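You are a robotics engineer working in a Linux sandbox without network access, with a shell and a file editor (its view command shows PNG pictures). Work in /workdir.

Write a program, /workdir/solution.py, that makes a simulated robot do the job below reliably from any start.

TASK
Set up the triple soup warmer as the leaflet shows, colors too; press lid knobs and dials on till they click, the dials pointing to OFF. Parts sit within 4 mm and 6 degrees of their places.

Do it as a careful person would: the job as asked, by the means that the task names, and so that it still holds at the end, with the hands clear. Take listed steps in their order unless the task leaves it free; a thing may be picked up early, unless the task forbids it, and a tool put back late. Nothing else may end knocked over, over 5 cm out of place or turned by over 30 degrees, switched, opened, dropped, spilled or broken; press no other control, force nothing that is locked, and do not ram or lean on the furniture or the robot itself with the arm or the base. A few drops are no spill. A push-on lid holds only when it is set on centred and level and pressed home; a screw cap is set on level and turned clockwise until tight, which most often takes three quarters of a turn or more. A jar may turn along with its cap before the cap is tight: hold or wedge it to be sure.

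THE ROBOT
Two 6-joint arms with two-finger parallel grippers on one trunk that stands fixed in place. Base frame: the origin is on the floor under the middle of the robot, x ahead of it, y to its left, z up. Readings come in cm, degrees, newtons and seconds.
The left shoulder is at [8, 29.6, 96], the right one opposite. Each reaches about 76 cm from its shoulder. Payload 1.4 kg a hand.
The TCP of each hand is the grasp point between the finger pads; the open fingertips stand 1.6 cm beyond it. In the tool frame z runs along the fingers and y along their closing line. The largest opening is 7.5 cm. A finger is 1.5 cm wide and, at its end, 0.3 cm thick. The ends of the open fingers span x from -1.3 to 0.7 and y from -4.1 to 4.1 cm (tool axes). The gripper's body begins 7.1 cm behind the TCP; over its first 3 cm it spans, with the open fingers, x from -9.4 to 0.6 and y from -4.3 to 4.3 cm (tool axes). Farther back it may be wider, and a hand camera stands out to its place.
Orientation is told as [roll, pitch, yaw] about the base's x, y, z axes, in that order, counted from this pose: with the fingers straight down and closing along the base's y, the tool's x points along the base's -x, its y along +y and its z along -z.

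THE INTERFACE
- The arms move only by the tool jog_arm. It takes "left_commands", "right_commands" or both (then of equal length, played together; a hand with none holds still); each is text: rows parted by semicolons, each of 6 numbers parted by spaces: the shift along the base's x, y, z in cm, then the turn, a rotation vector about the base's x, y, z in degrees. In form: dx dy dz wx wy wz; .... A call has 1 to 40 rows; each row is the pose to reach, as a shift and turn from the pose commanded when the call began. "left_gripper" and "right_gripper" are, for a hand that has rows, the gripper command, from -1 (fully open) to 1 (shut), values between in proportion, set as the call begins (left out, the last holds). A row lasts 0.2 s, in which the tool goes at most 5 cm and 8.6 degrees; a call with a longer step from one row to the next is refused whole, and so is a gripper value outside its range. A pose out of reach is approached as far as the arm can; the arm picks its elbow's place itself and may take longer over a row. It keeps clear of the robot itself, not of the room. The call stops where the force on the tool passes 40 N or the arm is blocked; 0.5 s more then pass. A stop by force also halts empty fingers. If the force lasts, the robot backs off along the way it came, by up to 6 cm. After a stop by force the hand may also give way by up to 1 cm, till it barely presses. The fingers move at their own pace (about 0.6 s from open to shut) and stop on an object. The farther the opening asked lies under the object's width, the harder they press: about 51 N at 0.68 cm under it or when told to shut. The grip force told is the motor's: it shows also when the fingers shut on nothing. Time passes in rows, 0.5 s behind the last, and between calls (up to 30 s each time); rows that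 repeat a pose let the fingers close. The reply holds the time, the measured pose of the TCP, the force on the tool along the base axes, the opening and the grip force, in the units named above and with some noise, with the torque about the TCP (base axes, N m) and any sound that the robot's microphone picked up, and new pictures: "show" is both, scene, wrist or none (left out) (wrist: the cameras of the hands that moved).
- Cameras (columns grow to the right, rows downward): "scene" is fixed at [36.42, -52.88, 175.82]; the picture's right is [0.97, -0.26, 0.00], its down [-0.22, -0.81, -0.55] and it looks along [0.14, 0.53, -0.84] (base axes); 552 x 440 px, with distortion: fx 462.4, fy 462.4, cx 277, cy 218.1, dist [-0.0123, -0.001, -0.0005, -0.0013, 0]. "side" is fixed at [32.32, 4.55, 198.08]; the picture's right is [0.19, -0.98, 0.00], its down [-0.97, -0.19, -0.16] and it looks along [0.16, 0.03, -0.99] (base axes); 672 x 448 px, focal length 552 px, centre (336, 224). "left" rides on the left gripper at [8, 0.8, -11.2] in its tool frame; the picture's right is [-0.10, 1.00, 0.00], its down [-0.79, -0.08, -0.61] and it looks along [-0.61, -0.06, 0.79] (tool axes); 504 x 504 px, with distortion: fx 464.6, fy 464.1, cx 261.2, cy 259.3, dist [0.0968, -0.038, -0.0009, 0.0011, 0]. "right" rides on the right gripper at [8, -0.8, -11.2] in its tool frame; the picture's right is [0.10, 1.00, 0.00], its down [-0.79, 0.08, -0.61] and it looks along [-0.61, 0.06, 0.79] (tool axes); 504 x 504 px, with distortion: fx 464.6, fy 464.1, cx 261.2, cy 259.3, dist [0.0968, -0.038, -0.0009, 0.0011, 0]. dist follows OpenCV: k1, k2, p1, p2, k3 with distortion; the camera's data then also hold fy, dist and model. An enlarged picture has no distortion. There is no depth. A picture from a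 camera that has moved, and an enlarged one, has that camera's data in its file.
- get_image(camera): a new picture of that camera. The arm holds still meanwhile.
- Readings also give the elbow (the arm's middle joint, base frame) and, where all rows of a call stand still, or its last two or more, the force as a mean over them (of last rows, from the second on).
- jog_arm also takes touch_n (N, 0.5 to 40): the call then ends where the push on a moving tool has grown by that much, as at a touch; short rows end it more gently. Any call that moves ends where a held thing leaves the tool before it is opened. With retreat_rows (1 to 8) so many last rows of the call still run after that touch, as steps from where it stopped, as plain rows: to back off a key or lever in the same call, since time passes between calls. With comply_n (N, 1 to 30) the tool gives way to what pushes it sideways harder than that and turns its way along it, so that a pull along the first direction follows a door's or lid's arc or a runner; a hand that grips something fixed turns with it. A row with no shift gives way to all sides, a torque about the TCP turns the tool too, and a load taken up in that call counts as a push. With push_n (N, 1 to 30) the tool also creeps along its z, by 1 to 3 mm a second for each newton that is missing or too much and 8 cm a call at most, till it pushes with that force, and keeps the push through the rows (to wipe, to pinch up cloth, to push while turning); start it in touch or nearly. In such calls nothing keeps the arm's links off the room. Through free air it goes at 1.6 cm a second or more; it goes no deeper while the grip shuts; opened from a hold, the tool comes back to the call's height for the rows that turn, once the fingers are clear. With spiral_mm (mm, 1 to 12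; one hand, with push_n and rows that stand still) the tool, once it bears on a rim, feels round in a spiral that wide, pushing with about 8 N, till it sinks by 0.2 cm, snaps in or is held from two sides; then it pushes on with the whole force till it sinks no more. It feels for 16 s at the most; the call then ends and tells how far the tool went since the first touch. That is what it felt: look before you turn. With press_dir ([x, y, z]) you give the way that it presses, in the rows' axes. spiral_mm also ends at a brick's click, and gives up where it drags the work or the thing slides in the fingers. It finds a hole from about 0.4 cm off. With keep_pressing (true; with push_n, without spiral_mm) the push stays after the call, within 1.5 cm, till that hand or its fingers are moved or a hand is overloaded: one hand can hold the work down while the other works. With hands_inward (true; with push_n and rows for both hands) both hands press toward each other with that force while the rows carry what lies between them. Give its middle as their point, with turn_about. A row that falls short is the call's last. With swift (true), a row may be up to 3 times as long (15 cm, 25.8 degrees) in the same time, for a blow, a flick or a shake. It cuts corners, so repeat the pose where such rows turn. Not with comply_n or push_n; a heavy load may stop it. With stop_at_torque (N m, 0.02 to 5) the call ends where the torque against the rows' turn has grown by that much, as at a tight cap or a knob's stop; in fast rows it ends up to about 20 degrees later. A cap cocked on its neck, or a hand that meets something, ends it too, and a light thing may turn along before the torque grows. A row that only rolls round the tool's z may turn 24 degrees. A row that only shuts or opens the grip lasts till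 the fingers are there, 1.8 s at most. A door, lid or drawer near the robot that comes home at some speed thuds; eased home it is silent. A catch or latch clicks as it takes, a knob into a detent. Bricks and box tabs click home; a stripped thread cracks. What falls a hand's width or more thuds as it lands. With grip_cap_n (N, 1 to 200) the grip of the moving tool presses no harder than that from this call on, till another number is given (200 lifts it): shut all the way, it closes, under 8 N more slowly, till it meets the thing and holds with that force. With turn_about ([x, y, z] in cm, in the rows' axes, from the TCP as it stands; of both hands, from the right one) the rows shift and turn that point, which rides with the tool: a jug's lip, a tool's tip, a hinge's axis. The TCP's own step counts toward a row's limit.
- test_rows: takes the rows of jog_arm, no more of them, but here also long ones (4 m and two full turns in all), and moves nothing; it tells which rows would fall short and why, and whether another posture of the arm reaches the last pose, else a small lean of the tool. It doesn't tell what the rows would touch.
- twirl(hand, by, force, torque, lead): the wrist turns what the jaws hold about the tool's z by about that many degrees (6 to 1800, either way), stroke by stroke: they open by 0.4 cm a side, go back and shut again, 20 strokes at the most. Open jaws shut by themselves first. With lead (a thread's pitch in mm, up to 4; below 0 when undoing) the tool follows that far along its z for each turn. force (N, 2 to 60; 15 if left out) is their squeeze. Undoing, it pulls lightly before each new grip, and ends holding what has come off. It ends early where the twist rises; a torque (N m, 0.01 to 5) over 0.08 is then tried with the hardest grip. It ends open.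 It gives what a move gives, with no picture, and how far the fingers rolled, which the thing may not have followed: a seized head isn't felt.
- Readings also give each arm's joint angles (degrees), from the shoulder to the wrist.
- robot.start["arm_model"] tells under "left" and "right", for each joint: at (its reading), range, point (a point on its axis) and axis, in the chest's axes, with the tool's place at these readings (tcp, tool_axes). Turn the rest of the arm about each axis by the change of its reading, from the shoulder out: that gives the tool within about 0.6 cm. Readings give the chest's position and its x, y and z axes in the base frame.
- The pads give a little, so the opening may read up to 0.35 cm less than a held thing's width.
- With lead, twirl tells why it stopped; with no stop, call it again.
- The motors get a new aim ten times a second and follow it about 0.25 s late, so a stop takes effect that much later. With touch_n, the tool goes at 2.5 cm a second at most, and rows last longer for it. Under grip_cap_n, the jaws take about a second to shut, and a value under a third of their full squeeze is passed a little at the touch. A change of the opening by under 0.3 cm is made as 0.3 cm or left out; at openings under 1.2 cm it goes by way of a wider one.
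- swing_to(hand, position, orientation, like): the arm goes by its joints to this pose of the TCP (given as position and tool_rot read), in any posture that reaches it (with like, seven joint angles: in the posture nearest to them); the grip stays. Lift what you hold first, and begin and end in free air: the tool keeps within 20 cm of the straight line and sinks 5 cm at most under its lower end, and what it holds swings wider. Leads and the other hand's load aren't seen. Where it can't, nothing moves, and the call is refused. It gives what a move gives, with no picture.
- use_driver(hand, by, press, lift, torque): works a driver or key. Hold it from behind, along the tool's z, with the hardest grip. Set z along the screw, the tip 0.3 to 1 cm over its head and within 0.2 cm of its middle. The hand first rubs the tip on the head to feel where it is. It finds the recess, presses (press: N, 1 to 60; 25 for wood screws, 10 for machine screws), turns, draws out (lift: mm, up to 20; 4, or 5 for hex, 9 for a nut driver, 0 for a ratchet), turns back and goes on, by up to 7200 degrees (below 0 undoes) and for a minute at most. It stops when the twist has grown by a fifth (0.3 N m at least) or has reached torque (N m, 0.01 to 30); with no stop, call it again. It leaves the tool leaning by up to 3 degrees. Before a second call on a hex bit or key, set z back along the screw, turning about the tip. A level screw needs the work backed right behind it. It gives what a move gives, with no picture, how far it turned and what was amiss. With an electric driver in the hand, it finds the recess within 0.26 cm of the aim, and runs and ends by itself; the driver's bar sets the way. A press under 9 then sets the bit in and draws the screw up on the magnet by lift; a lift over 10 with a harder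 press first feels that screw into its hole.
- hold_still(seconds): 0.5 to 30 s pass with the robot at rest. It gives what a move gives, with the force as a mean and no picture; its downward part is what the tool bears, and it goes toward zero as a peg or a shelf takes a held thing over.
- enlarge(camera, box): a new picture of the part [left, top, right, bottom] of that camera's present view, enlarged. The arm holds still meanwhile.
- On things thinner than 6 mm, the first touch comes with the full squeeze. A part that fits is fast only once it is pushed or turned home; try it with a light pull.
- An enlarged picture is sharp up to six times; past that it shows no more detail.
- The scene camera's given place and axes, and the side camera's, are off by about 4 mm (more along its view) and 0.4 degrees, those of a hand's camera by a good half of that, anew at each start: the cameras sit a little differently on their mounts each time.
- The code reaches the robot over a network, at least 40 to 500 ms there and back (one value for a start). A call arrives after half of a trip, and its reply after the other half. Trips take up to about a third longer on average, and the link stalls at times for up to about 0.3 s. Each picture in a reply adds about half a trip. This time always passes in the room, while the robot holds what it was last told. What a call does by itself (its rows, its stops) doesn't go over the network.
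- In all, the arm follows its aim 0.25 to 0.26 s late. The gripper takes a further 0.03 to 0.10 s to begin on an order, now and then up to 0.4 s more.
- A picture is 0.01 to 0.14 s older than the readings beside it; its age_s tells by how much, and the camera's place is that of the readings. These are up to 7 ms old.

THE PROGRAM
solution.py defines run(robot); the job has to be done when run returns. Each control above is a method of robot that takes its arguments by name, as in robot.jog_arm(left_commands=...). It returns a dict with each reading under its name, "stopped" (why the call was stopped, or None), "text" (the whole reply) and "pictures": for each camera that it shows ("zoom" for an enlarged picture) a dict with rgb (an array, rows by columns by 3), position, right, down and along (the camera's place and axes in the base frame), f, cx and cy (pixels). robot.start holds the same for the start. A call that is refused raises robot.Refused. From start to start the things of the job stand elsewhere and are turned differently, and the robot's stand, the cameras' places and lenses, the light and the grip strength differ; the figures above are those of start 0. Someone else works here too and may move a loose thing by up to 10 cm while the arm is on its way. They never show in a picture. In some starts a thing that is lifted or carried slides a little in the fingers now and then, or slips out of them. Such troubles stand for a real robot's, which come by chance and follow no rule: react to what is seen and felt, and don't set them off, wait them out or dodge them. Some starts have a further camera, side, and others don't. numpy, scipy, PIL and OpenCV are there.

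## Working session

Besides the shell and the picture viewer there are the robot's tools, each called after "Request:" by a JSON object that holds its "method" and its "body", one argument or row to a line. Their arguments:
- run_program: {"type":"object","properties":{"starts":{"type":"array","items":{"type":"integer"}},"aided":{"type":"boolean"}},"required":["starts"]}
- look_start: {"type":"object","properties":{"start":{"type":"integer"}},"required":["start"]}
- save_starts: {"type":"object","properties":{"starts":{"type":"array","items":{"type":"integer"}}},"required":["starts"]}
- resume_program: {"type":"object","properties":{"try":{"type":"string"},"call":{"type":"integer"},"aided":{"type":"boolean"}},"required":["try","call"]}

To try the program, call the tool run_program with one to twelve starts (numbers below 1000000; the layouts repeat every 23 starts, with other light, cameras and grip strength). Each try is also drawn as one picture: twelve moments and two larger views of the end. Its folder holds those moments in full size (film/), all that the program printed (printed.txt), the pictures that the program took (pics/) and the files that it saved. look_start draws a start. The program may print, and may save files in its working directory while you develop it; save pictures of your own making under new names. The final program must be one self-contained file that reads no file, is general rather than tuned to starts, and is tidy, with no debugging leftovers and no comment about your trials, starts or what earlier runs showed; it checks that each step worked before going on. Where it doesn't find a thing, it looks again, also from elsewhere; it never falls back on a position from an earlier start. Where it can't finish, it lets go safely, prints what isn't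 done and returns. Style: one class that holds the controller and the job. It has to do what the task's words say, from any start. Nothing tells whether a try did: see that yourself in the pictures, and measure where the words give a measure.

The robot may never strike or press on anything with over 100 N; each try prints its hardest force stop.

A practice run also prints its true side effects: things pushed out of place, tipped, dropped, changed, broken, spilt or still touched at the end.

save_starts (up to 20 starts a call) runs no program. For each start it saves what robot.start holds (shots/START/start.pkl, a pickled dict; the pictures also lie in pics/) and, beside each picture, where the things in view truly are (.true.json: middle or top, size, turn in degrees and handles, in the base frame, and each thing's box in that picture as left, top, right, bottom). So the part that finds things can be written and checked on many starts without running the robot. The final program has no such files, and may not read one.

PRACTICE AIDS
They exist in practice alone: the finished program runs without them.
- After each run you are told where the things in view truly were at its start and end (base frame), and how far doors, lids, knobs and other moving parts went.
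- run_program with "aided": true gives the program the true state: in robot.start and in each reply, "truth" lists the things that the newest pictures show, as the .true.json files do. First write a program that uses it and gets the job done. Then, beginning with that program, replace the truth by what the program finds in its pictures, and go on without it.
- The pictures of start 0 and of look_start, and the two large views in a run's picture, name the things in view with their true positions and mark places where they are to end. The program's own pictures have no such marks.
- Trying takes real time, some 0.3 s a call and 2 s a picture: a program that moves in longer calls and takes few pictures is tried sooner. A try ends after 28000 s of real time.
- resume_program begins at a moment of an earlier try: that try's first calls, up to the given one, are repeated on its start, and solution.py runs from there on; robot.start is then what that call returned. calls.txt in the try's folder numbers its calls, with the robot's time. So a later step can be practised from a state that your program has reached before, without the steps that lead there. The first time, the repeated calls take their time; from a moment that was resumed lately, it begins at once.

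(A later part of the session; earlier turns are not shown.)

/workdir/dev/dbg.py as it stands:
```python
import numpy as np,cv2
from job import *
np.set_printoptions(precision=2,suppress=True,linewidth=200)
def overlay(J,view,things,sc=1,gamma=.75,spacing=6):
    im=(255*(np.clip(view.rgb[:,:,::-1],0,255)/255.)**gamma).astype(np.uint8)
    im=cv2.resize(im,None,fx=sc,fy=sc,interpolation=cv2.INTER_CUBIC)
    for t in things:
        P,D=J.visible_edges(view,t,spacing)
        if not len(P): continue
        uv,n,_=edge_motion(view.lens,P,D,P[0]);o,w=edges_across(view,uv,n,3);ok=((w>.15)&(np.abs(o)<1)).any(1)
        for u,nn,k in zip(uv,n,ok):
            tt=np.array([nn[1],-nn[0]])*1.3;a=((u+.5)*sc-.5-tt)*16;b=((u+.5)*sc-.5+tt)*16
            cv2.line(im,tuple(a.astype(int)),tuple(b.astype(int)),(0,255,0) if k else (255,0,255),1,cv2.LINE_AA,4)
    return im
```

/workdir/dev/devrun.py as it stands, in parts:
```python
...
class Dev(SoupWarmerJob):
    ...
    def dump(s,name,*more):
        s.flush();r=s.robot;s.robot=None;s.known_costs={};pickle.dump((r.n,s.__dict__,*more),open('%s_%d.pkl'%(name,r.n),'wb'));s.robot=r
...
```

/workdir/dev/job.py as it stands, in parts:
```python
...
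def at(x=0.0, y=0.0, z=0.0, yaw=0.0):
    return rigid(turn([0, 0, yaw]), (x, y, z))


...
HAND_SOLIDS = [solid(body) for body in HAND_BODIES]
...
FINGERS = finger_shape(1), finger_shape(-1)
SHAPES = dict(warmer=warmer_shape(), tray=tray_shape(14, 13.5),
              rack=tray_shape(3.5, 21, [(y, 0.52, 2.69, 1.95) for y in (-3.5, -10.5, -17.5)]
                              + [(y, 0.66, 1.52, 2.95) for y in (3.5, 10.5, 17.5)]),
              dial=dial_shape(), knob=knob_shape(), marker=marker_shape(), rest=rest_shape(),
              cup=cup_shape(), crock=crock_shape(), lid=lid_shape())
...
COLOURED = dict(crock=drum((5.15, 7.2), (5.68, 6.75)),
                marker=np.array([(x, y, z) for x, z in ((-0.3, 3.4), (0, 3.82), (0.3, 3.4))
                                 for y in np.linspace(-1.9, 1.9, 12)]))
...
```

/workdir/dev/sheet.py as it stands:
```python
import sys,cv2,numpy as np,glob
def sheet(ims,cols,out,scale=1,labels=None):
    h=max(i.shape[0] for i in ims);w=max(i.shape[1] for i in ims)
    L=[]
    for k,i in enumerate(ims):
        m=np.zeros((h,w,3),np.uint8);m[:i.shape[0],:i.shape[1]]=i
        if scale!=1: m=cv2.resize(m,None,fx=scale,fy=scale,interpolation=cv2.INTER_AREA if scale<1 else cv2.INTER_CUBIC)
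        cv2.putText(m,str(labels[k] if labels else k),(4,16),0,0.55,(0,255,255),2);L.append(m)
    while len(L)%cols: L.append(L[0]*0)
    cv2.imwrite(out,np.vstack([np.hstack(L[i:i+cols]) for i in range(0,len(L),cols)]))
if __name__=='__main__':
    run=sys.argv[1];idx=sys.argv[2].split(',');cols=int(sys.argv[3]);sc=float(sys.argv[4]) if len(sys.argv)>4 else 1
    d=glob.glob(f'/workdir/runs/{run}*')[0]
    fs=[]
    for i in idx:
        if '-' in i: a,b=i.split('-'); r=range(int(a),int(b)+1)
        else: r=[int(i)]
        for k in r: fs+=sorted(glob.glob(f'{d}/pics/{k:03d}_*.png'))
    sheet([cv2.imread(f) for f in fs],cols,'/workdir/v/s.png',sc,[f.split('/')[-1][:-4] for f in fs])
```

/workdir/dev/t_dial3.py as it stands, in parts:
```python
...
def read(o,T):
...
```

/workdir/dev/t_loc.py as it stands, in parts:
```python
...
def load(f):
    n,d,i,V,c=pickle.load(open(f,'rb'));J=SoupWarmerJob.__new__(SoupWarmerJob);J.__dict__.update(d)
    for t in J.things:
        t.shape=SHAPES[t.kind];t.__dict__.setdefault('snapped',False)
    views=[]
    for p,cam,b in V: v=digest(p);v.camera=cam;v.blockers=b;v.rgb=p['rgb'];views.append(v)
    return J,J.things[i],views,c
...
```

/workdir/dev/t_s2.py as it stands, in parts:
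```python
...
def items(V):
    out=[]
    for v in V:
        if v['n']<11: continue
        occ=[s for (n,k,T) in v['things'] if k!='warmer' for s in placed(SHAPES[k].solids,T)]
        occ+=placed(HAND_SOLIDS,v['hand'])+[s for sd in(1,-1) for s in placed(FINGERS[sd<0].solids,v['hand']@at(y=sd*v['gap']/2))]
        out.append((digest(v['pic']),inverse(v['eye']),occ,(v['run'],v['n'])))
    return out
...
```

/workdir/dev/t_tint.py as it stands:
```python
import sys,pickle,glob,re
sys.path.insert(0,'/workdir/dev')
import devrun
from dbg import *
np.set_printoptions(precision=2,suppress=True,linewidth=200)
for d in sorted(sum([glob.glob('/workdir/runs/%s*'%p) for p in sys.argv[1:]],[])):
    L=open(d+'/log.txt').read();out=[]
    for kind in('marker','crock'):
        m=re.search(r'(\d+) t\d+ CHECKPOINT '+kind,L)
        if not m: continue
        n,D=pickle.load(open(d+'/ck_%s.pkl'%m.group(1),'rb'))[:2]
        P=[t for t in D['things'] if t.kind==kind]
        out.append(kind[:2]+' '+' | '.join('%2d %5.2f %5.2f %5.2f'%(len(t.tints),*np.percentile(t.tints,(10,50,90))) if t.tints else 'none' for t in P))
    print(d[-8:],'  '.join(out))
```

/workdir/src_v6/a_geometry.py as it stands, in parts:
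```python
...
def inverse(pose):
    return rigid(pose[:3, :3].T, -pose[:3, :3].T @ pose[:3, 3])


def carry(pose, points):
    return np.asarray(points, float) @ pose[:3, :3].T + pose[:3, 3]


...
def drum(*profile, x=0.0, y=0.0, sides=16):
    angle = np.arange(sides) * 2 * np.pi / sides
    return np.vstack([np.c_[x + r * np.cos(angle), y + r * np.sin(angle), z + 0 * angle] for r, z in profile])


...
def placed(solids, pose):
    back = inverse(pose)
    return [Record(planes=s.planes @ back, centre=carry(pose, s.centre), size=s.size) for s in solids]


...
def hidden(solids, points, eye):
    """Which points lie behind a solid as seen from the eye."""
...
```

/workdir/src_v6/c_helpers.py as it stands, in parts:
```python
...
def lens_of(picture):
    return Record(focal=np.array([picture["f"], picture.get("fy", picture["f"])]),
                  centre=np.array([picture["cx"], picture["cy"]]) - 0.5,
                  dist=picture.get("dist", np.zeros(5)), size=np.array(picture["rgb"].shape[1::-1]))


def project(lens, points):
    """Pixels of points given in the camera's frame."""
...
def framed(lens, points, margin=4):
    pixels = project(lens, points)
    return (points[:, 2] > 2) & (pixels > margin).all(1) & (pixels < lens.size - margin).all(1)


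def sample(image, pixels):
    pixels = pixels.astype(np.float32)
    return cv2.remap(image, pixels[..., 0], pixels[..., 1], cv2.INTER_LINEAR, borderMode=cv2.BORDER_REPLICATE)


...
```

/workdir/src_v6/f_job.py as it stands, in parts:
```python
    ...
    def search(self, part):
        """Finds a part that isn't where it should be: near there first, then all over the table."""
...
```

```bash
cd /workdir; python3 dev/t_tint.py 033; grep -n "cr[0-9]" runs/033_start123/log.txt | head -30; grep -n "CHECKPOINT crock\|PICK.*crock\|off its\|SEATED.*crock" runs/033_start123/log.txt; cat dev/osheet.py
```

```text
start117 ma  5  0.22  0.47  0.47 |  5 -0.11 -0.09 -0.03 |  2  0.06  0.07  0.07  cr 14  0.02  0.06  0.07 |  2  0.27  0.27  0.28 |  5 -0.03 -0.01  0.02
start119 ma  3  0.28  0.29  0.33 |  5 -0.15 -0.07 -0.07 |  3  0.03  0.03  0.04  cr 11  0.02  0.04  0.04 |  3  0.29  0.43  0.47 |  7 -0.14 -0.04 -0.00
start120 ma  4  0.29  0.30  0.34 | 11 -0.14 -0.05 -0.05 |  3  0.05  0.06  0.08  cr  8  0.03  0.05  0.06 |  4  0.45  0.46  0.50 |  8 -0.14 -0.09 -0.02
start121 ma  4  0.19  0.20  0.42 |  7 -0.13 -0.06 -0.04 |  8  0.03  0.05  0.07  cr 11  0.00  0.05  0.06 |  2  0.26  0.26  0.26 |  8 -0.06 -0.03 -0.01
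start122 ma  4  0.14  0.29  0.41 |  7 -0.15 -0.06 -0.06 |  4  0.02  0.03  0.05  cr 11  0.01  0.02  0.04 |  3  0.43  0.45  0.49 | 10 -0.15 -0.07 -0.03
start123 ma  3  0.28  0.45  0.51 |  4 -0.13 -0.07 -0.05 |  4  0.04  0.07  0.07  cr 11  0.02  0.04  0.06 |  2 -0.02 -0.02 -0.01 |  6 -0.10 -0.01  0.00
start124 ma  5  0.28  0.44  0.51 |  5 -0.06 -0.05 -0.04 |  2  0.04  0.05  0.05  cr 13  0.00  0.04  0.05 |  7  0.19  0.29  0.45 |  7 -0.13 -0.05  0.00
start125 ma  4  0.26  0.37  0.46 |  5 -0.12 -0.07 -0.06 |  4  0.02  0.05  0.06  cr 11  0.01  0.04  0.07 |  5  0.18  0.21  0.52 |  7 -0.11 -0.03 -0.00
start126 ma  4  0.23  0.23  0.33 |  6 -0.11 -0.07 -0.07 |  3  0.04  0.05  0.06  cr 13 -0.01  0.04  0.06 |  8  0.18  0.21  0.43 |  7 -0.19 -0.05 -0.03
start127 ma  4  0.27  0.36  0.48 |  5 -0.14 -0.12 -0.08 |  5  0.01  0.05  0.07  cr 10  0.02  0.03  0.04 |  5  0.13  0.14  0.36 |  6 -0.12 -0.06 -0.01
start128 ma  3  0.23  0.26  0.29 |  6 -0.10 -0.09 -0.08 |  2  0.02  0.04  0.05  cr  9  0.03  0.03  0.04 |  4  0.23  0.35  0.47 |  8 -0.11 -0.04 -0.01
start129 ma  4  0.30  0.32  0.38 |  6 -0.13 -0.05 -0.05 |  2  0.05  0.06  0.07  cr 12  0.05  0.06  0.07 |  2  0.43  0.45  0.48 |  7 -0.09 -0.02  0.00
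3:3 t9 board crock tray True [58.04 59.01 74.00 | -0.0 0.0 7.1] cr69 cr71 cr76 cu73
10:10 t32   see scene wa88 re69 li13! re58 li7! re80 cr100 
11:11 t32   see scene cr83 cr87 cr91 re71 wa91 cu73 
24:29 t77   see right re45 re48 cr42! cu65 cr39! ma98 wa72 di84 | dial [-9.47 10.15 5.51 | -0.0 0.2 0.0] sd[0.04 0.03 0.03] inhand [0.73 -0.00 1.89 | -10.1 -143.7 3.4]
33:36 t90   see right re47 re51 ma97 cu69 cr48 cr35! wa82 di91 | dial [-9.41 10.10 3.62 | 0.3 -0.2 0.2] sd[0.04 0.03 0.03]
44:49 t124   see right cr89 ma94 di92 ma94 ra29! wa78 di89 | dial [-9.38 -3.53 5.69 | -0.0 -0.1 -0.1] sd[0.03 0.03 0.03] inhand [0.50 -0.01 2.13 | -41.9 -146.7 10.3]
54:58 t151   see right wa50 li100 kn78 cr48 li62 cr54 di71 | dial [-10.49 1.39 0.81 | -0.0 0.1 70.5] sd[0.11 0.11 0.01]
56:61 t156   see right li84 wa60 kn73 li71 kn69 cr77 di80 | dial [-10.49 1.40 0.81 | 0.0 0.1 70.5] sd[0.11 0.11 0.01]
59:66 t164   see right wa55 li98 kn81 cr58 li68 kn88 di97 | dial [0.65 -0.00 1.92 | -1.0 -142.6 -0.2] sd[0.11 0.05 0.08] inhand [0.65 -0.00 1.92 | -1.0 -142.6 -0.2]
82:92 t227   see right re50 re42 re50 cu71 cr55 cr81 wa79 ma76 | cream marker [-9.41 16.65 5.46 | -0.4 -0.1 -1.1] sd[0.03 0.03 0.03] inhand [0.63 0.00 3.73 | 0.5 -162.8 0.1]
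90:100 t240   see right re47 re52 re47 cu73 cr68 cr74 wa83 ma92 | cream marker [-9.48 16.78 3.59 | 0.1 -0.4 0.0] sd[0.05 0.04 0.03]
134:145 t333   see left wa63 re50 cr55 ma48 di50 re30! | rest [-0.07 17.54 0.81 | 0.1 0.2 0.2] sd[0.04 0.04 0.02]
135:146 t333   see right re55 re41 wa79 ra63 cu58 cr92 re55 | rest [-0.03 17.54 0.81 | 0.1 0.2 0.1] sd[0.03 0.03 0.01]
137:148 t337   see left wa64 re46 ra67 ma73 cr60 di47 re38 | rest [-0.04 17.52 0.80 | 0.1 0.2 0.1] sd[0.03 0.03 0.01]
140:152 t344   see left wa78 re52 cr60 ma68 di56 re51 | rest [5.53 -0.01 4.04 | 0.2 -124.0 -0.8] sd[0.11 0.05 0.05] inhand [5.53 -0.01 4.04 | 0.2 -124.0 -0.8]
142:155 t352   see right ma100 cr68 wa96 re74 | rest [6.91 13.64 9.19 | -0.0 0.4 -0.5] sd[0.09 0.12 0.04] inhand [5.53 -0.01 4.04 | 0.4 -124.0 -1.0]
145:159 t356   see right ma100 cr66 wa97 re77 | rest [6.98 13.65 7.95 | 0.0 0.4 0.1] sd[0.05 0.05 0.03] inhand [5.53 -0.01 4.05 | 0.3 -124.0 -1.0]
204:217 t469   see left cr71 cr74 cr77 cu73 | cup [-7.21 -6.81 0.78 | -0.4 0.1 -0.3] sd[0.17 0.17 0.01]
206:219 t472   see left cr76 cr60 cr63 cu86 | cup [-7.21 -6.82 0.79 | -0.3 0.1 -0.2] sd[0.17 0.17 0.01]
209:223 t478   see left cr60 cr79 cr75 cu90 | cup [6.82 -0.01 4.48 | 16.6 -117.0 -10.0] sd[0.11 0.06 0.05] inhand [6.82 -0.01 4.48 | 16.6 -117.0 -10.0]
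225:240 t519   see left cr88 cr87 | cream crock [-7.21 6.79 0.81 | -0.0 0.0 -0.0] sd[0.17 0.17 0.01]
227:242 t522   see left cr72 cr88 | cream crock [-7.21 6.78 0.81 | -0.0 -0.0 -0.1] sd[0.17 0.17 0.01]
230:245 t526   see left cr85 cr86 | cream crock [4.05 -4.88 6.66 | 41.2 -139.7 -11.0] sd[0.11 0.07 0.09] inhand [4.05 -4.88 6.66 | 41.2 -139.7 -11.0]
231:247 t537   see left cr64 wa93 cr73 | cream crock [-0.35 13.98 9.50 | 1.0 0.7 -23.7] sd[0.1  0.07 0.09] inhand [4.11 -4.87 6.64 | 41.2 -139.4 -11.0]
232:248 t537   see right re44 cr87 ma97 di92 ma91 wa91 cr81 | cream crock [-0.36 14.00 9.45 | 1.0 0.8 -23.7] sd[0.03 0.05 0.03] inhand [4.14 -4.87 6.64 | 41.2 -139.3 -11.0]
233:250 t540   see left cr81 wa98 cr91 | cream crock [-0.02 13.68 8.04 | 0.4 0.4 -24.0] sd[0.06 0.05 0.05] inhand [4.17 -4.86 6.65 | 41.2 -139.1 -10.9]
240:256 t550   see left re63 wa89 cr90 | cream crock [-0.05 13.66 1.62 | 0.0 0.2 -26.4] sd[0.12 0.08 0.07]
241:257 t550   see scene re57 ma91 di87 cr95 ma61 wa78 cr86 | cream crock [-0.12 13.67 1.62 | 0.0 0.1 -26.4] sd[0.05 0.03 0.03]
245:259 t559   see left cr72 | green crock [7.24 6.81 0.79 | -0.0 -0.0 0.5] sd[0.17 0.17 0.01]
247:261 t562   see left cr82 | green crock [7.23 6.81 0.79 | -0.0 -0.0 0.5] sd[0.17 0.17 0.01]
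223:237 t505 CHECKPOINT crock real 598 cpu 105 21:39:01
224:237 t505 PICK cream crock [50.67 64.80 74.80 | -0.1 -0.0 7.9] left cost 1.7 tilt 36 az 40->10 drop 0.1 to [64.09 36.36 83.17] final lean 0->0
242:257 t550 SEATED cream crock [-0.12 0.17 0.02 | 0.0 0.1 -26.4]
243:257 t550 CHECKPOINT crock real 660 cpu 114 21:40:20
244:257 t550 PICK green crock [64.98 66.80 74.79 | -0.1 -0.0 8.3] left cost 3.4 tilt 58 az 48->-14 drop 0.1 to [66.95  9.55 82.9 ] final lean 0->0
262:277 t594 SEATED green crock [0.09 0.08 0.05 | -0.1 0.1 -56.6]
263:277 t594 CHECKPOINT crock real 708 cpu 122 21:41:28
266:277 t594 CHECKPOINT crock real 708 cpu 122 21:41:30
283:289 t638 NOT SEATED cream crock [1.99 35.40 -0.77 | 0.0 0.1 -1.8]
294:296 t656 NOT SEATED red crock [-0.14 0.18 0.04 | 0.1 0.1 -26.3]
295:the red crock is off its place
310:302 t656 SEATED green crock [0.10 0.08 0.04 | -0.0 0.1 -56.5]
311:302 t656 CHECKPOINT crock real 788 cpu 167 21:44:37
312:302 t656 PICK red crock [65.38 31.51 75.63 | 0.1 0.1 -24.5] left cost 3.3 tilt 40 az 7->2 drop 0.1 to [65.19 22.96 83.14] final lean 0->0
330:322 t712 SEATED red crock [-0.02 0.07 0.04 | 0.0 0.0 -32.8]
331:322 t712 CHECKPOINT crock real 839 cpu 178 21:45:53
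332:322 t712 PICK cream crock [66.82 53.27 74.81 | -0.0 0.0 0.1] left cost 2.4 tilt 48 az 32->10 drop 0.1 to [64.   36.29 83.05] final lean 0->0
350:341 t750 SEATED cream crock [-0.04 0.05 0.03 | 0.1 0.0 -25.0]
490:491 t1073 SEATED cream crock [0.00 0.03 0.05 | 0.1 -0.2 -23.0]
500:494 t1073 SEATED red crock [0.02 0.07 0.04 | 0.0 -0.1 -32.5]
510:497 t1073 SEATED green crock [0.13 0.08 0.04 | -0.0 0.1 -56.3]
import sys,glob,cv2
sys.path.insert(0,'/workdir/dev')
from sheet import sheet
import numpy as np
run=sorted(glob.glob('/workdir/runs/'+sys.argv[1]+'*'))[0]
ns=[]
for p in sys.argv[2].split(','):
    if '-' in p: a,b=p.split('-'); ns+=range(int(a),int(b)+1)
    else: ns.append(int(p))
import os
fs=[(n,run+'/o/%03d.jpg'%n) for n in ns if os.path.exists(run+'/o/%03d.jpg'%n)]
cols=int(sys.argv[3]) if len(sys.argv)>3 else 3;sc=float(sys.argv[4]) if len(sys.argv)>4 else .66
ims=[cv2.resize(cv2.imread(f),None,fx=sc,fy=sc,interpolation=cv2.INTER_AREA) for n,f in fs]
H=max(i.shape[0] for i in ims);W=max(i.shape[1] for i in ims);rows=(len(ims)+cols-1)//cols
S=np.zeros((rows*H,cols*W,3),np.uint8)
for k,(im,(n,f)) in enumerate(zip(ims,fs)):
    y,x=k//cols*H,k%cols*W;S[y:y+im.shape[0],x:x+im.shape[1]]=im;cv2.putText(S,str(n),(x+4,y+18),0,.6,(0,255,255),2)
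cv2.imwrite('/workdir/v/s.png',S)
```

```bash
cd /workdir; python3 dev/osheet.py 033_start123 3,11,217,219,240,242,247,248,250 3 0.7; ls runs/033_start123/pics | head -20
```

```text
000_left.json
000_left.png
000_right.json
000_right.png
000_scene.json
000_scene.png
000_side.json
000_side.png
004_scene.json
004_scene.png
007_left.json
007_left.png
011_right.json
011_right.png
014_zoom.json
014_zoom.png
015_zoom.json
015_zoom.png
016_zoom.json
016_zoom.png
```

View /workdir/v/s.png

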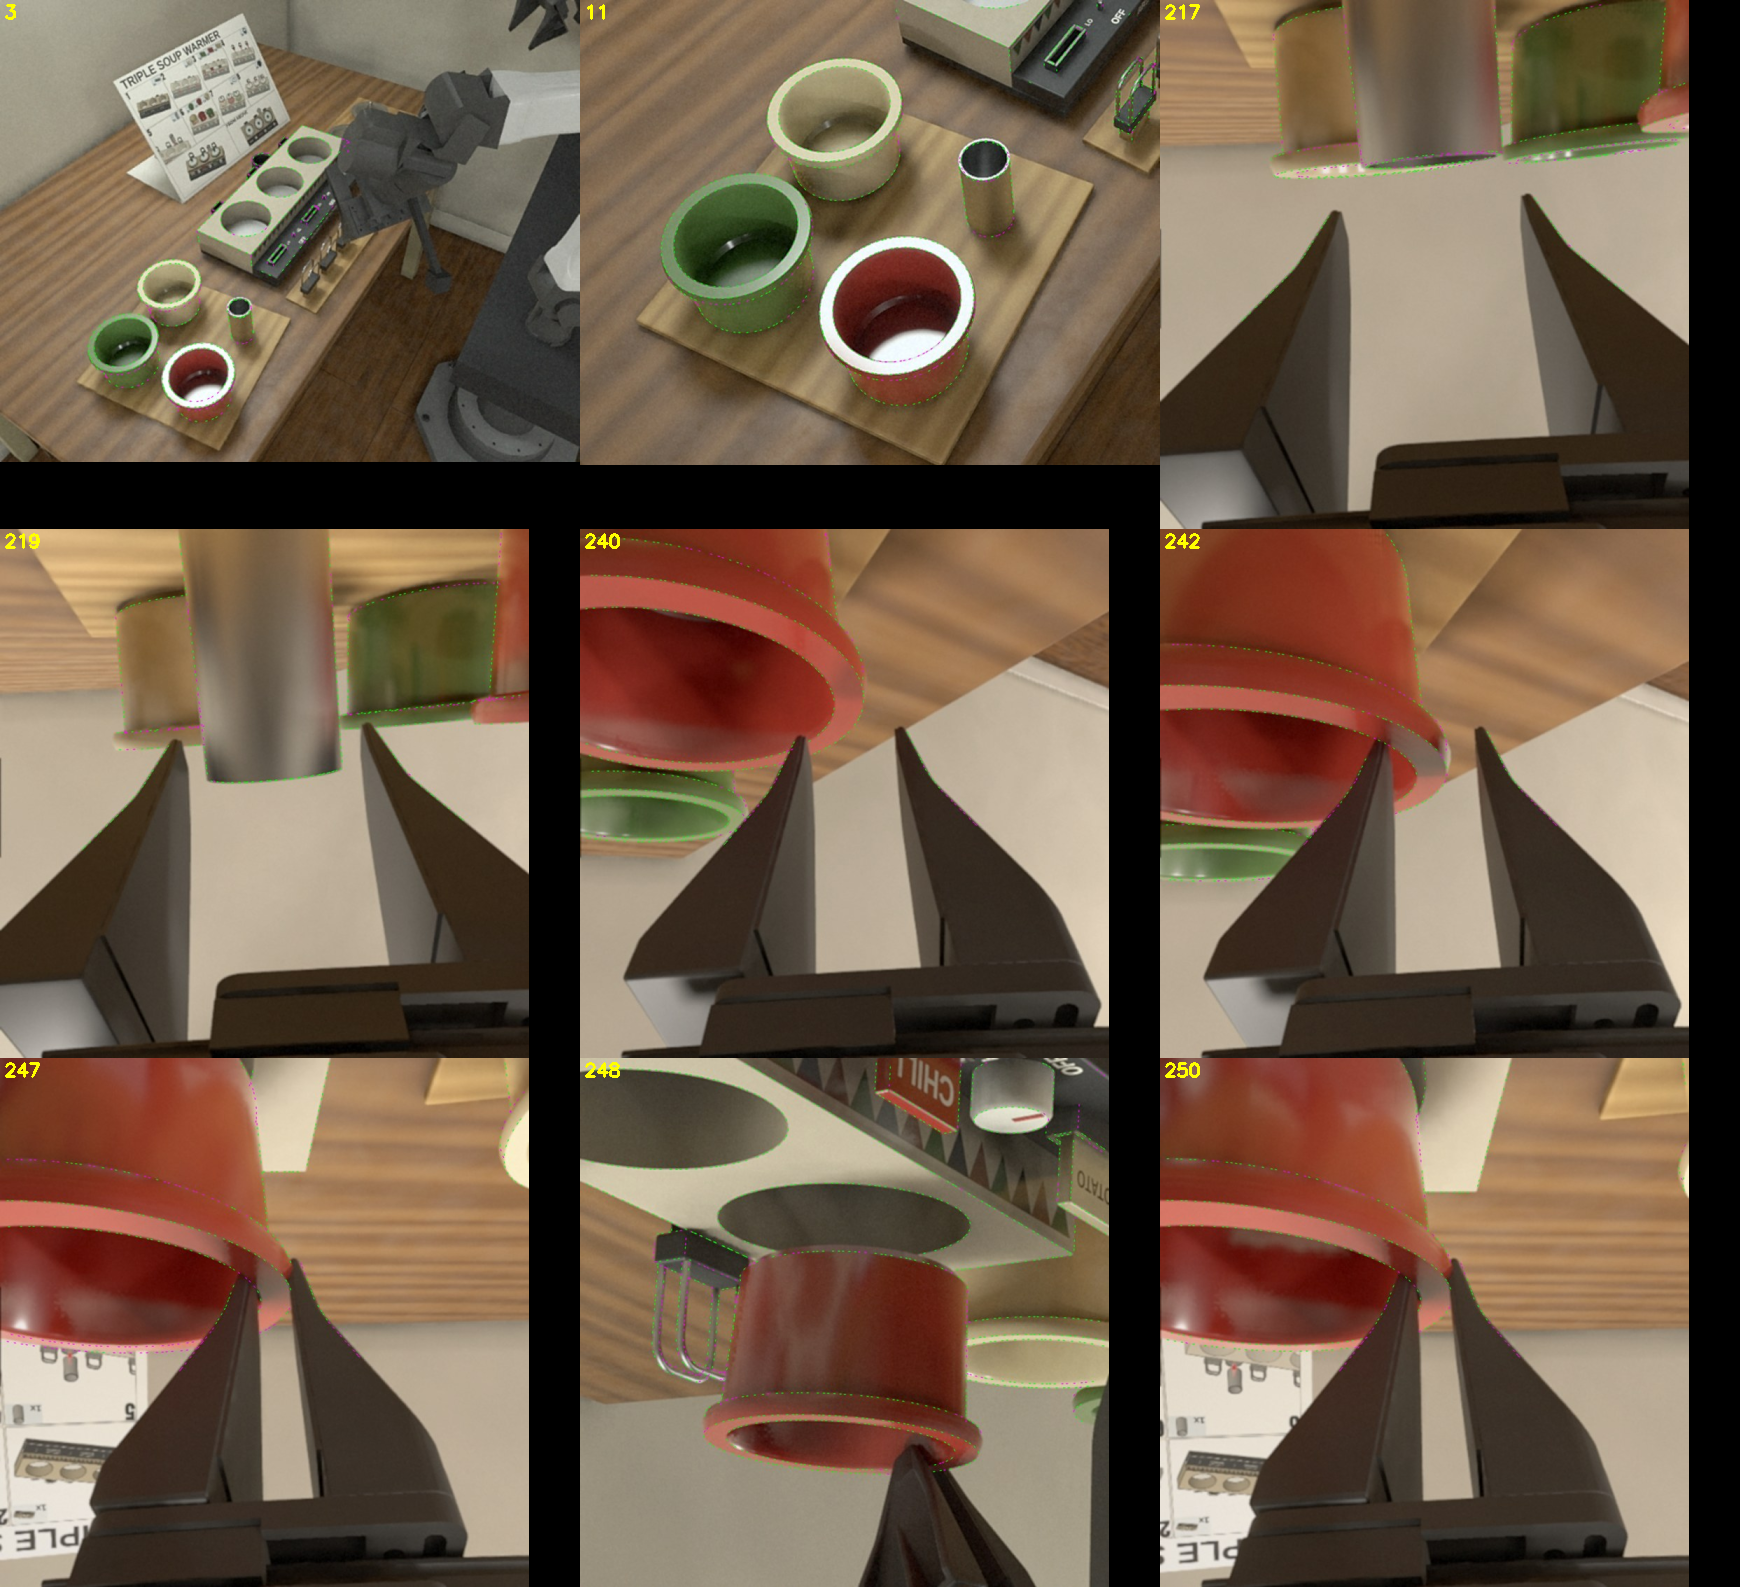

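```bash
cd /workdir; cat dev/dbg.py | head -40; grep -n "def drum" -A8 src/a_geometry.py; grep -n "def hidden" -A22 src/*.py; grep -n "def sample" -A10 src/*.py; grep -n "def digest" -A22 src/*.py; grep -n "def lens_of" -A10 src/*.py; ls runs/033_start123/o | wc -l; ls runs/033_start123/pics/*.png | wc -l; head -5 runs/033_start123/calls.txt | cut -c1-150; ls runs | tail -50 | tr '\n' ' '
```

```text
import numpy as np,cv2
from job import *
np.set_printoptions(precision=2,suppress=True,linewidth=200)
def overlay(J,view,things,sc=1,gamma=.75,spacing=6):
    im=(255*(np.clip(view.rgb[:,:,::-1],0,255)/255.)**gamma).astype(np.uint8)
    im=cv2.resize(im,None,fx=sc,fy=sc,interpolation=cv2.INTER_CUBIC)
    for t in things:
        P,D=J.visible_edges(view,t,spacing)
        if not len(P): continue
        uv,n,_=edge_motion(view.lens,P,D,P[0]);o,w=edges_across(view,uv,n,3);ok=((w>.15)&(np.abs(o)<1)).any(1)
        for u,nn,k in zip(uv,n,ok):
            tt=np.array([nn[1],-nn[0]])*1.3;a=((u+.5)*sc-.5-tt)*16;b=((u+.5)*sc-.5+tt)*16
            cv2.line(im,tuple(a.astype(int)),tuple(b.astype(int)),(0,255,0) if k else (255,0,255),1,cv2.LINE_AA,4)
    return im
163:def drum(*profile, x=0.0, y=0.0, sides=16):
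164-    angle = np.arange(sides) * 2 * np.pi / sides
165-    return np.vstack([np.c_[x + r * np.cos(angle), y + r * np.sin(angle), z + 0 * angle] for r, z in profile])
166-
167-
168-def beam(start, end, radius):
169-    corners = np.vstack([np.eye(3), -np.eye(3), unit(block(1, 1, -1, 1))]) * radius
170-    return np.vstack([start + corners, end + corners])
171-
src/a_geometry.py:212:def hidden(solids, points, eye):
src/a_geometry.py-213-    """Which points lie behind a solid as seen from the eye."""
src/a_geometry.py-214-    rays = eye - points
src/a_geometry.py-215-    directions = unit(rays)
src/a_geometry.py-216-    covered = np.zeros(len(points), bool)
src/a_geometry.py-217-    for s in solids:
src/a_geometry.py-218-        offset = s.centre - eye
src/a_geometry.py-219-        near = np.flatnonzero(~covered & (offset @ offset - (directions @ offset) ** 2 < s.size ** 2))
src/a_geometry.py-220-        if len(near):
src/a_geometry.py-221-            height = points[near] @ s.planes[:, :3].T + s.planes[:, 3] + 0.03
src/a_geometry.py-222-            rate = rays[near] @ s.planes[:, :3].T
src/a_geometry.py-223-            cross = -height / np.where(np.abs(rate) < 1e-9, 1e-9, rate)
src/a_geometry.py-224-            enter = np.where(rate <= -1e-9, cross, 0).max(1)
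src/a_geometry.py-225-            leave = np.where(rate > -1e-9, cross, 1).min(1)
src/a_geometry.py-226-            covered[near] = np.maximum(enter, 0) < np.minimum(leave, 1)
src/a_geometry.py-227-    return covered
src/a_geometry.py-228-
src/a_geometry.py-229-
src/a_geometry.py-230-def heights(solids, points, floor):
src/a_geometry.py-231-    """The highest surface of the solids, or the floor, at each (x, y)."""
src/a_geometry.py-232-    highest = np.full(len(points), floor)
src/a_geometry.py-233-    for s in solids:
src/a_geometry.py-234-        rise = np.where(np.abs(s.planes[:, 2]) < 1e-6, 1e-6, s.planes[:, 2])
src/c_helpers.py:127:def sample(image, pixels):
src/c_helpers.py-128-    pixels = pixels.astype(np.float32)
src/c_helpers.py-129-    return cv2.remap(image, pixels[..., 0], pixels[..., 1], cv2.INTER_LINEAR, borderMode=cv2.BORDER_REPLICATE)
src/c_helpers.py-130-
src/c_helpers.py-131-
src/c_helpers.py-132-def centroid(profiles, places):
src/c_helpers.py-133-    """Where the peak of each profile lies."""
src/c_helpers.py-134-    weights = np.maximum(profiles - 0.4 * profiles.max(-1, keepdims=True), 0)
src/c_helpers.py-135-    return weights @ places / weights.sum(-1)
src/c_helpers.py-136-
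src/c_helpers.py-137-
src/c_helpers.py:138:def digest(picture):
src/c_helpers.py-139-    """A picture with its gradients, ready for matching."""
src/c_helpers.py-140-    image = cv2.GaussianBlur(picture["rgb"].astype(np.float32), (0, 0), 0.8)
src/c_helpers.py-141-    return Record(lens=lens_of(picture), image=image, maps={},
src/c_helpers.py-142-                  dx=cv2.Sobel(image, cv2.CV_32F, 1, 0) / 8, dy=cv2.Sobel(image, cv2.CV_32F, 0, 1) / 8,
src/c_helpers.py-143-                  gain=(cv2.GaussianBlur(image, (0, 0), 1.2) + 8) ** -0.5)
src/c_helpers.py-144-
src/c_helpers.py-145-
src/c_helpers.py-146-def edge_maps(view, blur):
src/c_helpers.py-147-    """For each direction, how much nearer than usual each pixel lies to such an edge."""
src/c_helpers.py-148-    if not view.maps:
src/c_helpers.py-149-        dx, dy = (cv2.GaussianBlur(d, (0, 0), 0.7) * view.gain for d in (view.dx, view.dy))
src/c_helpers.py-150-        xx, xy, yy = (dx * dx).sum(2), (dx * dy).sum(2), (dy * dy).sum(2)
src/c_helpers.py-151-        angle, strength = np.arctan2(2 * xy, xx - yy) / 2, np.sqrt(np.hypot(2 * xy, xx - yy))
src/c_helpers.py-152-        parts = [(200 * strength * f(angle)).astype(np.int16) for f in (np.cos, np.sin)]
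src/c_helpers.py-153-        ridges = (cv2.Canny(*parts, 200 * FAINT, 300 * FAINT, L2gradient=True) > 0) * strength / (strength + 3 * FAINT)
src/c_helpers.py-154-        view.maps[0] = [ridges * (np.abs(wrap(np.degrees(angle) - 180 * k / DIRECTIONS, 180)) < 17)
src/c_helpers.py-155-                        for k in range(DIRECTIONS)]
src/c_helpers.py-156-    if blur not in view.maps:
src/c_helpers.py-157-        disc = cv2.getStructuringElement(cv2.MORPH_ELLIPSE, (2 * blur + 1,) * 2)
src/c_helpers.py-158-        near = [cv2.GaussianBlur(cv2.dilate(m, disc), (0, 0), 0.7 * blur) for m in view.maps[0]]
src/c_helpers.py-159-        view.maps[blur] = np.pad([m - 0.7 * cv2.blur(m, (12 * blur + 9,) * 2) for m in near], ((0, 0), (1, 1), (1, 1)))
src/c_helpers.py-160-    return view.maps[blur]
src/c_helpers.py:105:def lens_of(picture):
src/c_helpers.py-106-    return Record(focal=np.array([picture["f"], picture.get("fy", picture["f"])]),
src/c_helpers.py-107-                  centre=np.array([picture["cx"], picture["cy"]]) - 0.5,
src/c_helpers.py-108-                  dist=picture.get("dist", np.zeros(5)), size=np.array(picture["rgb"].shape[1::-1]))
src/c_helpers.py-109-
src/c_helpers.py-110-
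src/c_helpers.py-111-def project(lens, points):
src/c_helpers.py-112-    """Pixels of points given in the camera's frame."""
src/c_helpers.py-113-    depth = np.maximum(points[..., 2], 0.5)
src/c_helpers.py-114-    x, y = points[..., 0] / depth, points[..., 1] / depth
src/c_helpers.py-115-    k1, k2, p1, p2, k3 = lens.dist
424
216
1 4.2 s jog_arm
2 8.6 s jog_arm
3 8.9 s get_image
4 15.8 s jog_arm
5 16.1 s get_image
028_start83 029_start84 029_start85 029_start86 029_start87 029_start88 029_start89 029_start90 029_start91 029_start92 029_start93 029_start94 029_start95 030_start100 030_start101 030_start102 030_start103 030_start104 030_start105 030_start106 030_start107 030_start96 030_start97 030_start98 030_start99 031_start101 031_start108 031_start109 031_start110 031_start111 031_start112 031_start113 031_start114 031_start115 031_start116 031_start117 031_start118 032_start0 033_start117 033_start119 033_start120 033_start121 033_start122 033_start123 033_start124 033_start125 033_start126 033_start127 033_start128 033_start129 
```

```bash
cd /workdir; cat > dev/t_tint2.py <<'E'
import sys,pickle,glob,re,os
sys.path.insert(0,'/workdir/dev')
from dbg import *
from multiprocessing import Pool
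cv2.setNumThreads(1)
SETS=dict(crock=dict(now=COLOURED['crock'],mouth=drum((3.9,7.2)),top=drum((5.15,7.2)),side=drum((5.68,6.75)),wall=drum((5.05,5.4),(4.9,3.5)),
   allp=drum((3.2,7.2),(4.1,7.2),(5.15,7.2),(5.68,6.75),(5.0,5.0))),
   marker=dict(now=COLOURED['marker'],top=np.array([(0,y,3.82) for y in np.linspace(-1.9,1.9,12)]),
   face=np.array([(x,y,3.4) for x in(-.3,.3) for y in np.linspace(-1.9,1.9,12)]),
   allp=np.array([(x,y,z) for x,z in((-.3,3.4),(-.3,2.3),(-.3,1.6),(0,3.82),(.3,3.4),(.3,2.3),(.3,1.6)) for y in np.linspace(-1.9,1.9,12)])))
TRUE=dict(crock=('cream','red','green'),marker=('red','green','cream'))
def one(d):
    out=[];pn=sorted(f for f in glob.glob(d+'/pics/*.png') if not os.path.basename(f).startswith('000'))
    calls=[int(l.split()[0]) for l in open(d+'/calls.txt') if l.split()[-1] in('get_image','enlarge')]
    if len(pn)!=len(calls): print('mismatch',d,len(pn),len(calls));return out
    L=open(d+'/log.txt').read();m=re.search(r'(\d+) t\d+ CHECKPOINT lid',L);last=int(m.group(1)) if m else 10**9
    for n,f in zip(calls,pn):
        p=d+'/o/%03d.pkl'%n
        if n>last or not os.path.exists(p): continue
        D=pickle.load(open(p,'rb'));rgb=cv2.imread(f)[:,:,::-1];img=cv2.GaussianBlur(rgb.astype(np.float32),(0,0),.8);lens=lens_of({**D['pic'],'rgb':rgb})
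        sol=[s for _,k,T in D['things'] for s in placed(SHAPES[k].solids,T)]+placed(HAND_SOLIDS,D['hand'])
        for fi,sd in zip(FINGERS,(1,-1)): sol+=placed(fi.solids,D['hand']@at(y=sd*D['gap']/2))
        for kind in SETS:
            P=[T for _,k,T in D['things'] if k==kind]
            if len(P)!=3: continue
            for T,c in zip(P,TRUE[kind]):
                r={}
                for name,pts in SETS[kind].items():
                    w=carry(T,pts);loc=carry(inverse(D['eye']),w);col=sample(img,project(lens,loc)[None])[0];ok=~hidden(sol,w,D['eye'][:3,3])&framed(lens,loc)
                    r[name]=col[ok]
                out.append(dict(run=d[-12:],n=n,cam=D['cam'],kind=kind,c=c,r=r,dist=np.linalg.norm(T[:3,3]-D['eye'][:3,3])))
    return out
if __name__=='__main__':
    ds=sorted(sum([glob.glob('/workdir/runs/%s*'%p) for p in sys.argv[1:]],[]))
    R=sum(Pool(6).map(one,ds),[]);pickle.dump(R,open('/workdir/v/tints.pkl','wb'));print(len(R))
E
nproc; time python3 dev/t_tint2.py 029 030 031 033
cat > dev/t_tint3.py <<'E'
import pickle,numpy as np
np.set_printoptions(precision=2,suppress=True,linewidth=200)
R=pickle.load(open('/workdir/v/tints.pkl','rb'))
def tint(c): m=np.median(c,0);return (m[0]-m[1])/(m[0]+m[1]+10)
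for kind in('crock','marker'):
  for name in next(r for r in R if r['kind']==kind)['r']:
    for near in(0,1):
      print(kind,name.ljust(6),'near' if near else 'far ',end=' ')
      for c in('cream','red','green'):
        v=[tint(r['r'][name]) for r in R if r['kind']==kind and r['c']==c and len(r['r'][name])>(8 if len(r['r'][name])else 0)*(1 if name in('now','allp') else .6) and (r['dist']<24)==near]
        print(c,'%4d'%len(v),np.percentile(v,(1,10,50,90,99)) if v else '',end=' ')
      print()
E
python3 dev/t_tint3.py
```

```text
2
32283
crock now    far  cream  942 [-0.    0.01  0.04  0.08  0.14] red  611 [0.   0.18 0.41 0.49 0.53] green  793 [-0.16 -0.13 -0.05  0.02  0.1 ] 
crock now    near cream  256 [-0.01  0.01  0.03  0.06  0.11] red  281 [0.17 0.21 0.3  0.42 0.48] green  232 [-0.11 -0.07 -0.01  0.03  0.07] 
crock mouth  far  cream  931 [0.01 0.03 0.06 0.09 0.12] red  622 [0.11 0.23 0.5  0.6  0.64] green  820 [-0.21 -0.17 -0.12  0.01  0.1 ] 
crock mouth  near cream  256 [0.02 0.04 0.06 0.08 0.1 ] red  281 [0.34 0.43 0.5  0.56 0.6 ] green  232 [-0.18 -0.15 -0.09 -0.01  0.04] 
crock top    far  cream 1004 [-0.01  0.01  0.04  0.07  0.11] red  641 [-0.    0.16  0.41  0.5   0.54] green  844 [-0.17 -0.14 -0.06  0.02  0.1 ] 
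crock top    near cream  256 [-0.01  0.    0.02  0.05  0.11] red  281 [0.14 0.19 0.32 0.42 0.48] green  236 [-0.11 -0.08 -0.03  0.02  0.05] 
crock side   far  cream  753 [0.   0.04 0.07 0.12 0.16] red  460 [0.06 0.15 0.27 0.42 0.51] green  541 [-0.13 -0.09 -0.03  0.05  0.1 ] 
crock side   near cream   62 [0.06 0.06 0.08 0.13 0.15] red   64 [0.17 0.28 0.42 0.51 0.54] green   10 [-0.11 -0.09 -0.03  0.14  0.14] 
crock wall   far  cream  888 [0.02 0.07 0.12 0.16 0.18] red  325 [0.01 0.18 0.34 0.42 0.49] green  715 [-0.1  -0.03  0.04  0.1   0.14] 
crock wall   near cream  200 [0.06 0.07 0.09 0.13 0.17] red  216 [0.11 0.25 0.38 0.49 0.53] green  232 [-0.09 -0.04  0.04  0.1   0.16] 
crock allp   far  cream 1158 [0.01 0.03 0.06 0.1  0.15] red  687 [0.04 0.18 0.4  0.53 0.57] green  929 [-0.16 -0.14 -0.08  0.03  0.1 ] 
crock allp   near cream  256 [0.02 0.04 0.07 0.09 0.12] red  291 [0.22 0.32 0.44 0.49 0.52] green  281 [-0.15 -0.12 -0.06  0.02  0.05] 
marker now    far  cream  832 [0.   0.03 0.05 0.08 0.12] red 1034 [0.03 0.1  0.37 0.48 0.55] green 1033 [-0.16 -0.14 -0.08 -0.02  0.06] 
marker now    near cream  297 [0.02 0.04 0.06 0.09 0.1 ] red  340 [0.08 0.24 0.34 0.42 0.43] green  321 [-0.12 -0.1  -0.07 -0.04  0.02] 
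marker top    far  cream  842 [-0.    0.01  0.03  0.06  0.09] red 1056 [0.02 0.1  0.4  0.52 0.55] green 1045 [-0.17 -0.16 -0.13 -0.02  0.02] 
marker top    near cream  295 [0.   0.02 0.04 0.06 0.11] red  340 [0.03 0.15 0.28 0.35 0.38] green  321 [-0.12 -0.1  -0.08 -0.04 -0.  ] 
marker face   far  cream  809 [0.   0.05 0.09 0.12 0.14] red  960 [0.02 0.26 0.39 0.56 0.63] green 1004 [-0.14 -0.08  0.    0.07  0.11] 
marker face   near cream  296 [0.04 0.06 0.09 0.11 0.11] red  340 [0.35 0.48 0.55 0.61 0.65] green  322 [-0.16 -0.12 -0.04  0.03  0.08] 
marker allp   far  cream  884 [0.01 0.05 0.09 0.12 0.14] red 1069 [0.03 0.14 0.3  0.46 0.55] green 1103 [-0.16 -0.1   0.    0.08  0.12] 
marker allp   near cream  329 [0.04 0.06 0.08 0.11 0.13] red  342 [0.24 0.34 0.44 0.58 0.62] green  323 [-0.15 -0.08 -0.01  0.05  0.09] 
real	2m45.679s
user	5m3.703s
sys	0m18.028s
```

```bash
cd /workdir; cat > dev/t_tint4.py <<'E'
import pickle,numpy as np,re,itertools
np.set_printoptions(precision=2,suppress=True,linewidth=200)
R=pickle.load(open('/workdir/v/tints.pkl','rb'))
def tint(c): m=np.median(c,0);return (m[0]-m[1])/(m[0]+m[1]+10)
C=('cream','red','green')
for kind,combos in(('crock',(('now',),('mouth',),('mouth','mouth','now'),('mouth','mouth','side'),('mouth','top'))),('marker',(('now',),('top',),('top','top','now')))):
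  for combo in combos:
   for upto in('survey','all'):
    rows=[]
    for run in sorted({r['run'] for r in R}):
        import glob
        L=open(glob.glob('/workdir/runs/*'+run.lstrip('/'))[0]+'/log.txt').read();m=re.search(r'(\d+) t\d+ CHECKPOINT '+('dial' if upto=='survey' else kind),L)
        if not m: continue
        n0=int(m.group(1));T={}
        for c in C:
            v=[np.vstack([r['r'][k] for k in combo]) for r in R if r['run']==run and r['kind']==kind and r['c']==c and r['n']<=n0];T[c]=[tint(x) for x in v if len(x)>8]
        if not all(T.values()): continue
        P={c:np.percentile(T[c],(50,90,10)) for c in C}
        rows.append((P['red'][1]-P['cream'][1],P['cream'][2]-P['green'][2],P['cream'][0]-P['green'][0],min(len(x) for x in T.values())))
    rows=np.array(rows);print(kind,combo,upto,len(rows),'red-cream',np.sort(rows[:,0])[:4],'cream-green p10',np.sort(rows[:,1])[:4],'p50',np.sort(rows[:,2])[:4],np.sort(rows[:,3])[:3])
E
python3 dev/t_tint4.py
```

```text
crock ('now',) survey 40 red-cream [-0.03  0.17  0.22  0.24] cream-green p10 [0.02 0.02 0.02 0.04] p50 [0.02 0.02 0.02 0.04] [2. 2. 2.]
crock ('now',) all 42 red-cream [-0.07  0.13  0.15  0.15] cream-green p10 [0.05 0.05 0.05 0.06] p50 [-0.    0.01  0.02  0.03] [2. 2. 2.]
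crock ('mouth',) survey 40 red-cream [0.45 0.48 0.5  0.51] cream-green p10 [0.16 0.18 0.18 0.22] p50 [0.17 0.17 0.19 0.21] [2. 2. 2.]
crock ('mouth',) all 42 red-cream [0.45 0.48 0.48 0.5 ] cream-green p10 [0.14 0.14 0.17 0.18] p50 [0.07 0.07 0.1  0.1 ] [2. 2. 2.]
crock ('mouth', 'mouth', 'now') survey 40 red-cream [0.05 0.14 0.16 0.17] cream-green p10 [0.02 0.04 0.04 0.06] p50 [0.02 0.03 0.04 0.05] [2. 2. 2.]
crock ('mouth', 'mouth', 'now') all 42 red-cream [0.13 0.15 0.23 0.26] cream-green p10 [0.07 0.08 0.08 0.11] p50 [0.01 0.02 0.02 0.05] [2. 2. 3.]
crock ('mouth', 'mouth', 'side') survey 40 red-cream [0.24 0.24 0.27 0.39] cream-green p10 [0.14 0.14 0.15 0.16] p50 [0.13 0.13 0.14 0.14] [2. 2. 2.]
crock ('mouth', 'mouth', 'side') all 42 red-cream [0.27 0.28 0.37 0.41] cream-green p10 [0.11 0.12 0.12 0.12] p50 [0.   0.02 0.05 0.06] [2. 2. 2.]
crock ('mouth', 'top') survey 40 red-cream [-0.04  0.15  0.2   0.22] cream-green p10 [0.02 0.02 0.04 0.04] p50 [0.02 0.02 0.04 0.04] [2. 2. 2.]
crock ('mouth', 'top') all 42 red-cream [-0.07  0.12  0.16  0.19] cream-green p10 [0.04 0.07 0.09 0.1 ] p50 [-0.01  0.    0.03  0.04] [2. 2. 2.]
marker ('now',) survey 40 red-cream [0.1  0.18 0.21 0.23] cream-green p10 [0.09 0.09 0.09 0.09] p50 [0.08 0.09 0.09 0.09] [1. 1. 2.]
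marker ('now',) all 36 red-cream [0.24 0.24 0.28 0.29] cream-green p10 [0.11 0.11 0.11 0.12] p50 [0.08 0.09 0.1  0.1 ] [1. 3. 3.]
marker ('top',) survey 39 red-cream [-0.03  0.11  0.22  0.27] cream-green p10 [0.09 0.13 0.13 0.14] p50 [0.1  0.12 0.13 0.13] [1. 1. 1.]
marker ('top',) all 35 red-cream [0.22 0.33 0.35 0.36] cream-green p10 [0.14 0.14 0.14 0.15] p50 [0.1  0.14 0.15 0.15] [2. 3. 3.]
marker ('top', 'top', 'now') survey 40 red-cream [0.   0.15 0.22 0.32] cream-green p10 [0.08 0.12 0.13 0.13] p50 [0.09 0.1  0.12 0.12] [1. 3. 3.]
marker ('top', 'top', 'now') all 36 red-cream [0.27 0.35 0.38 0.39] cream-green p10 [0.12 0.12 0.14 0.14] p50 [0.1  0.14 0.14 0.14] [4. 4. 4.]
```

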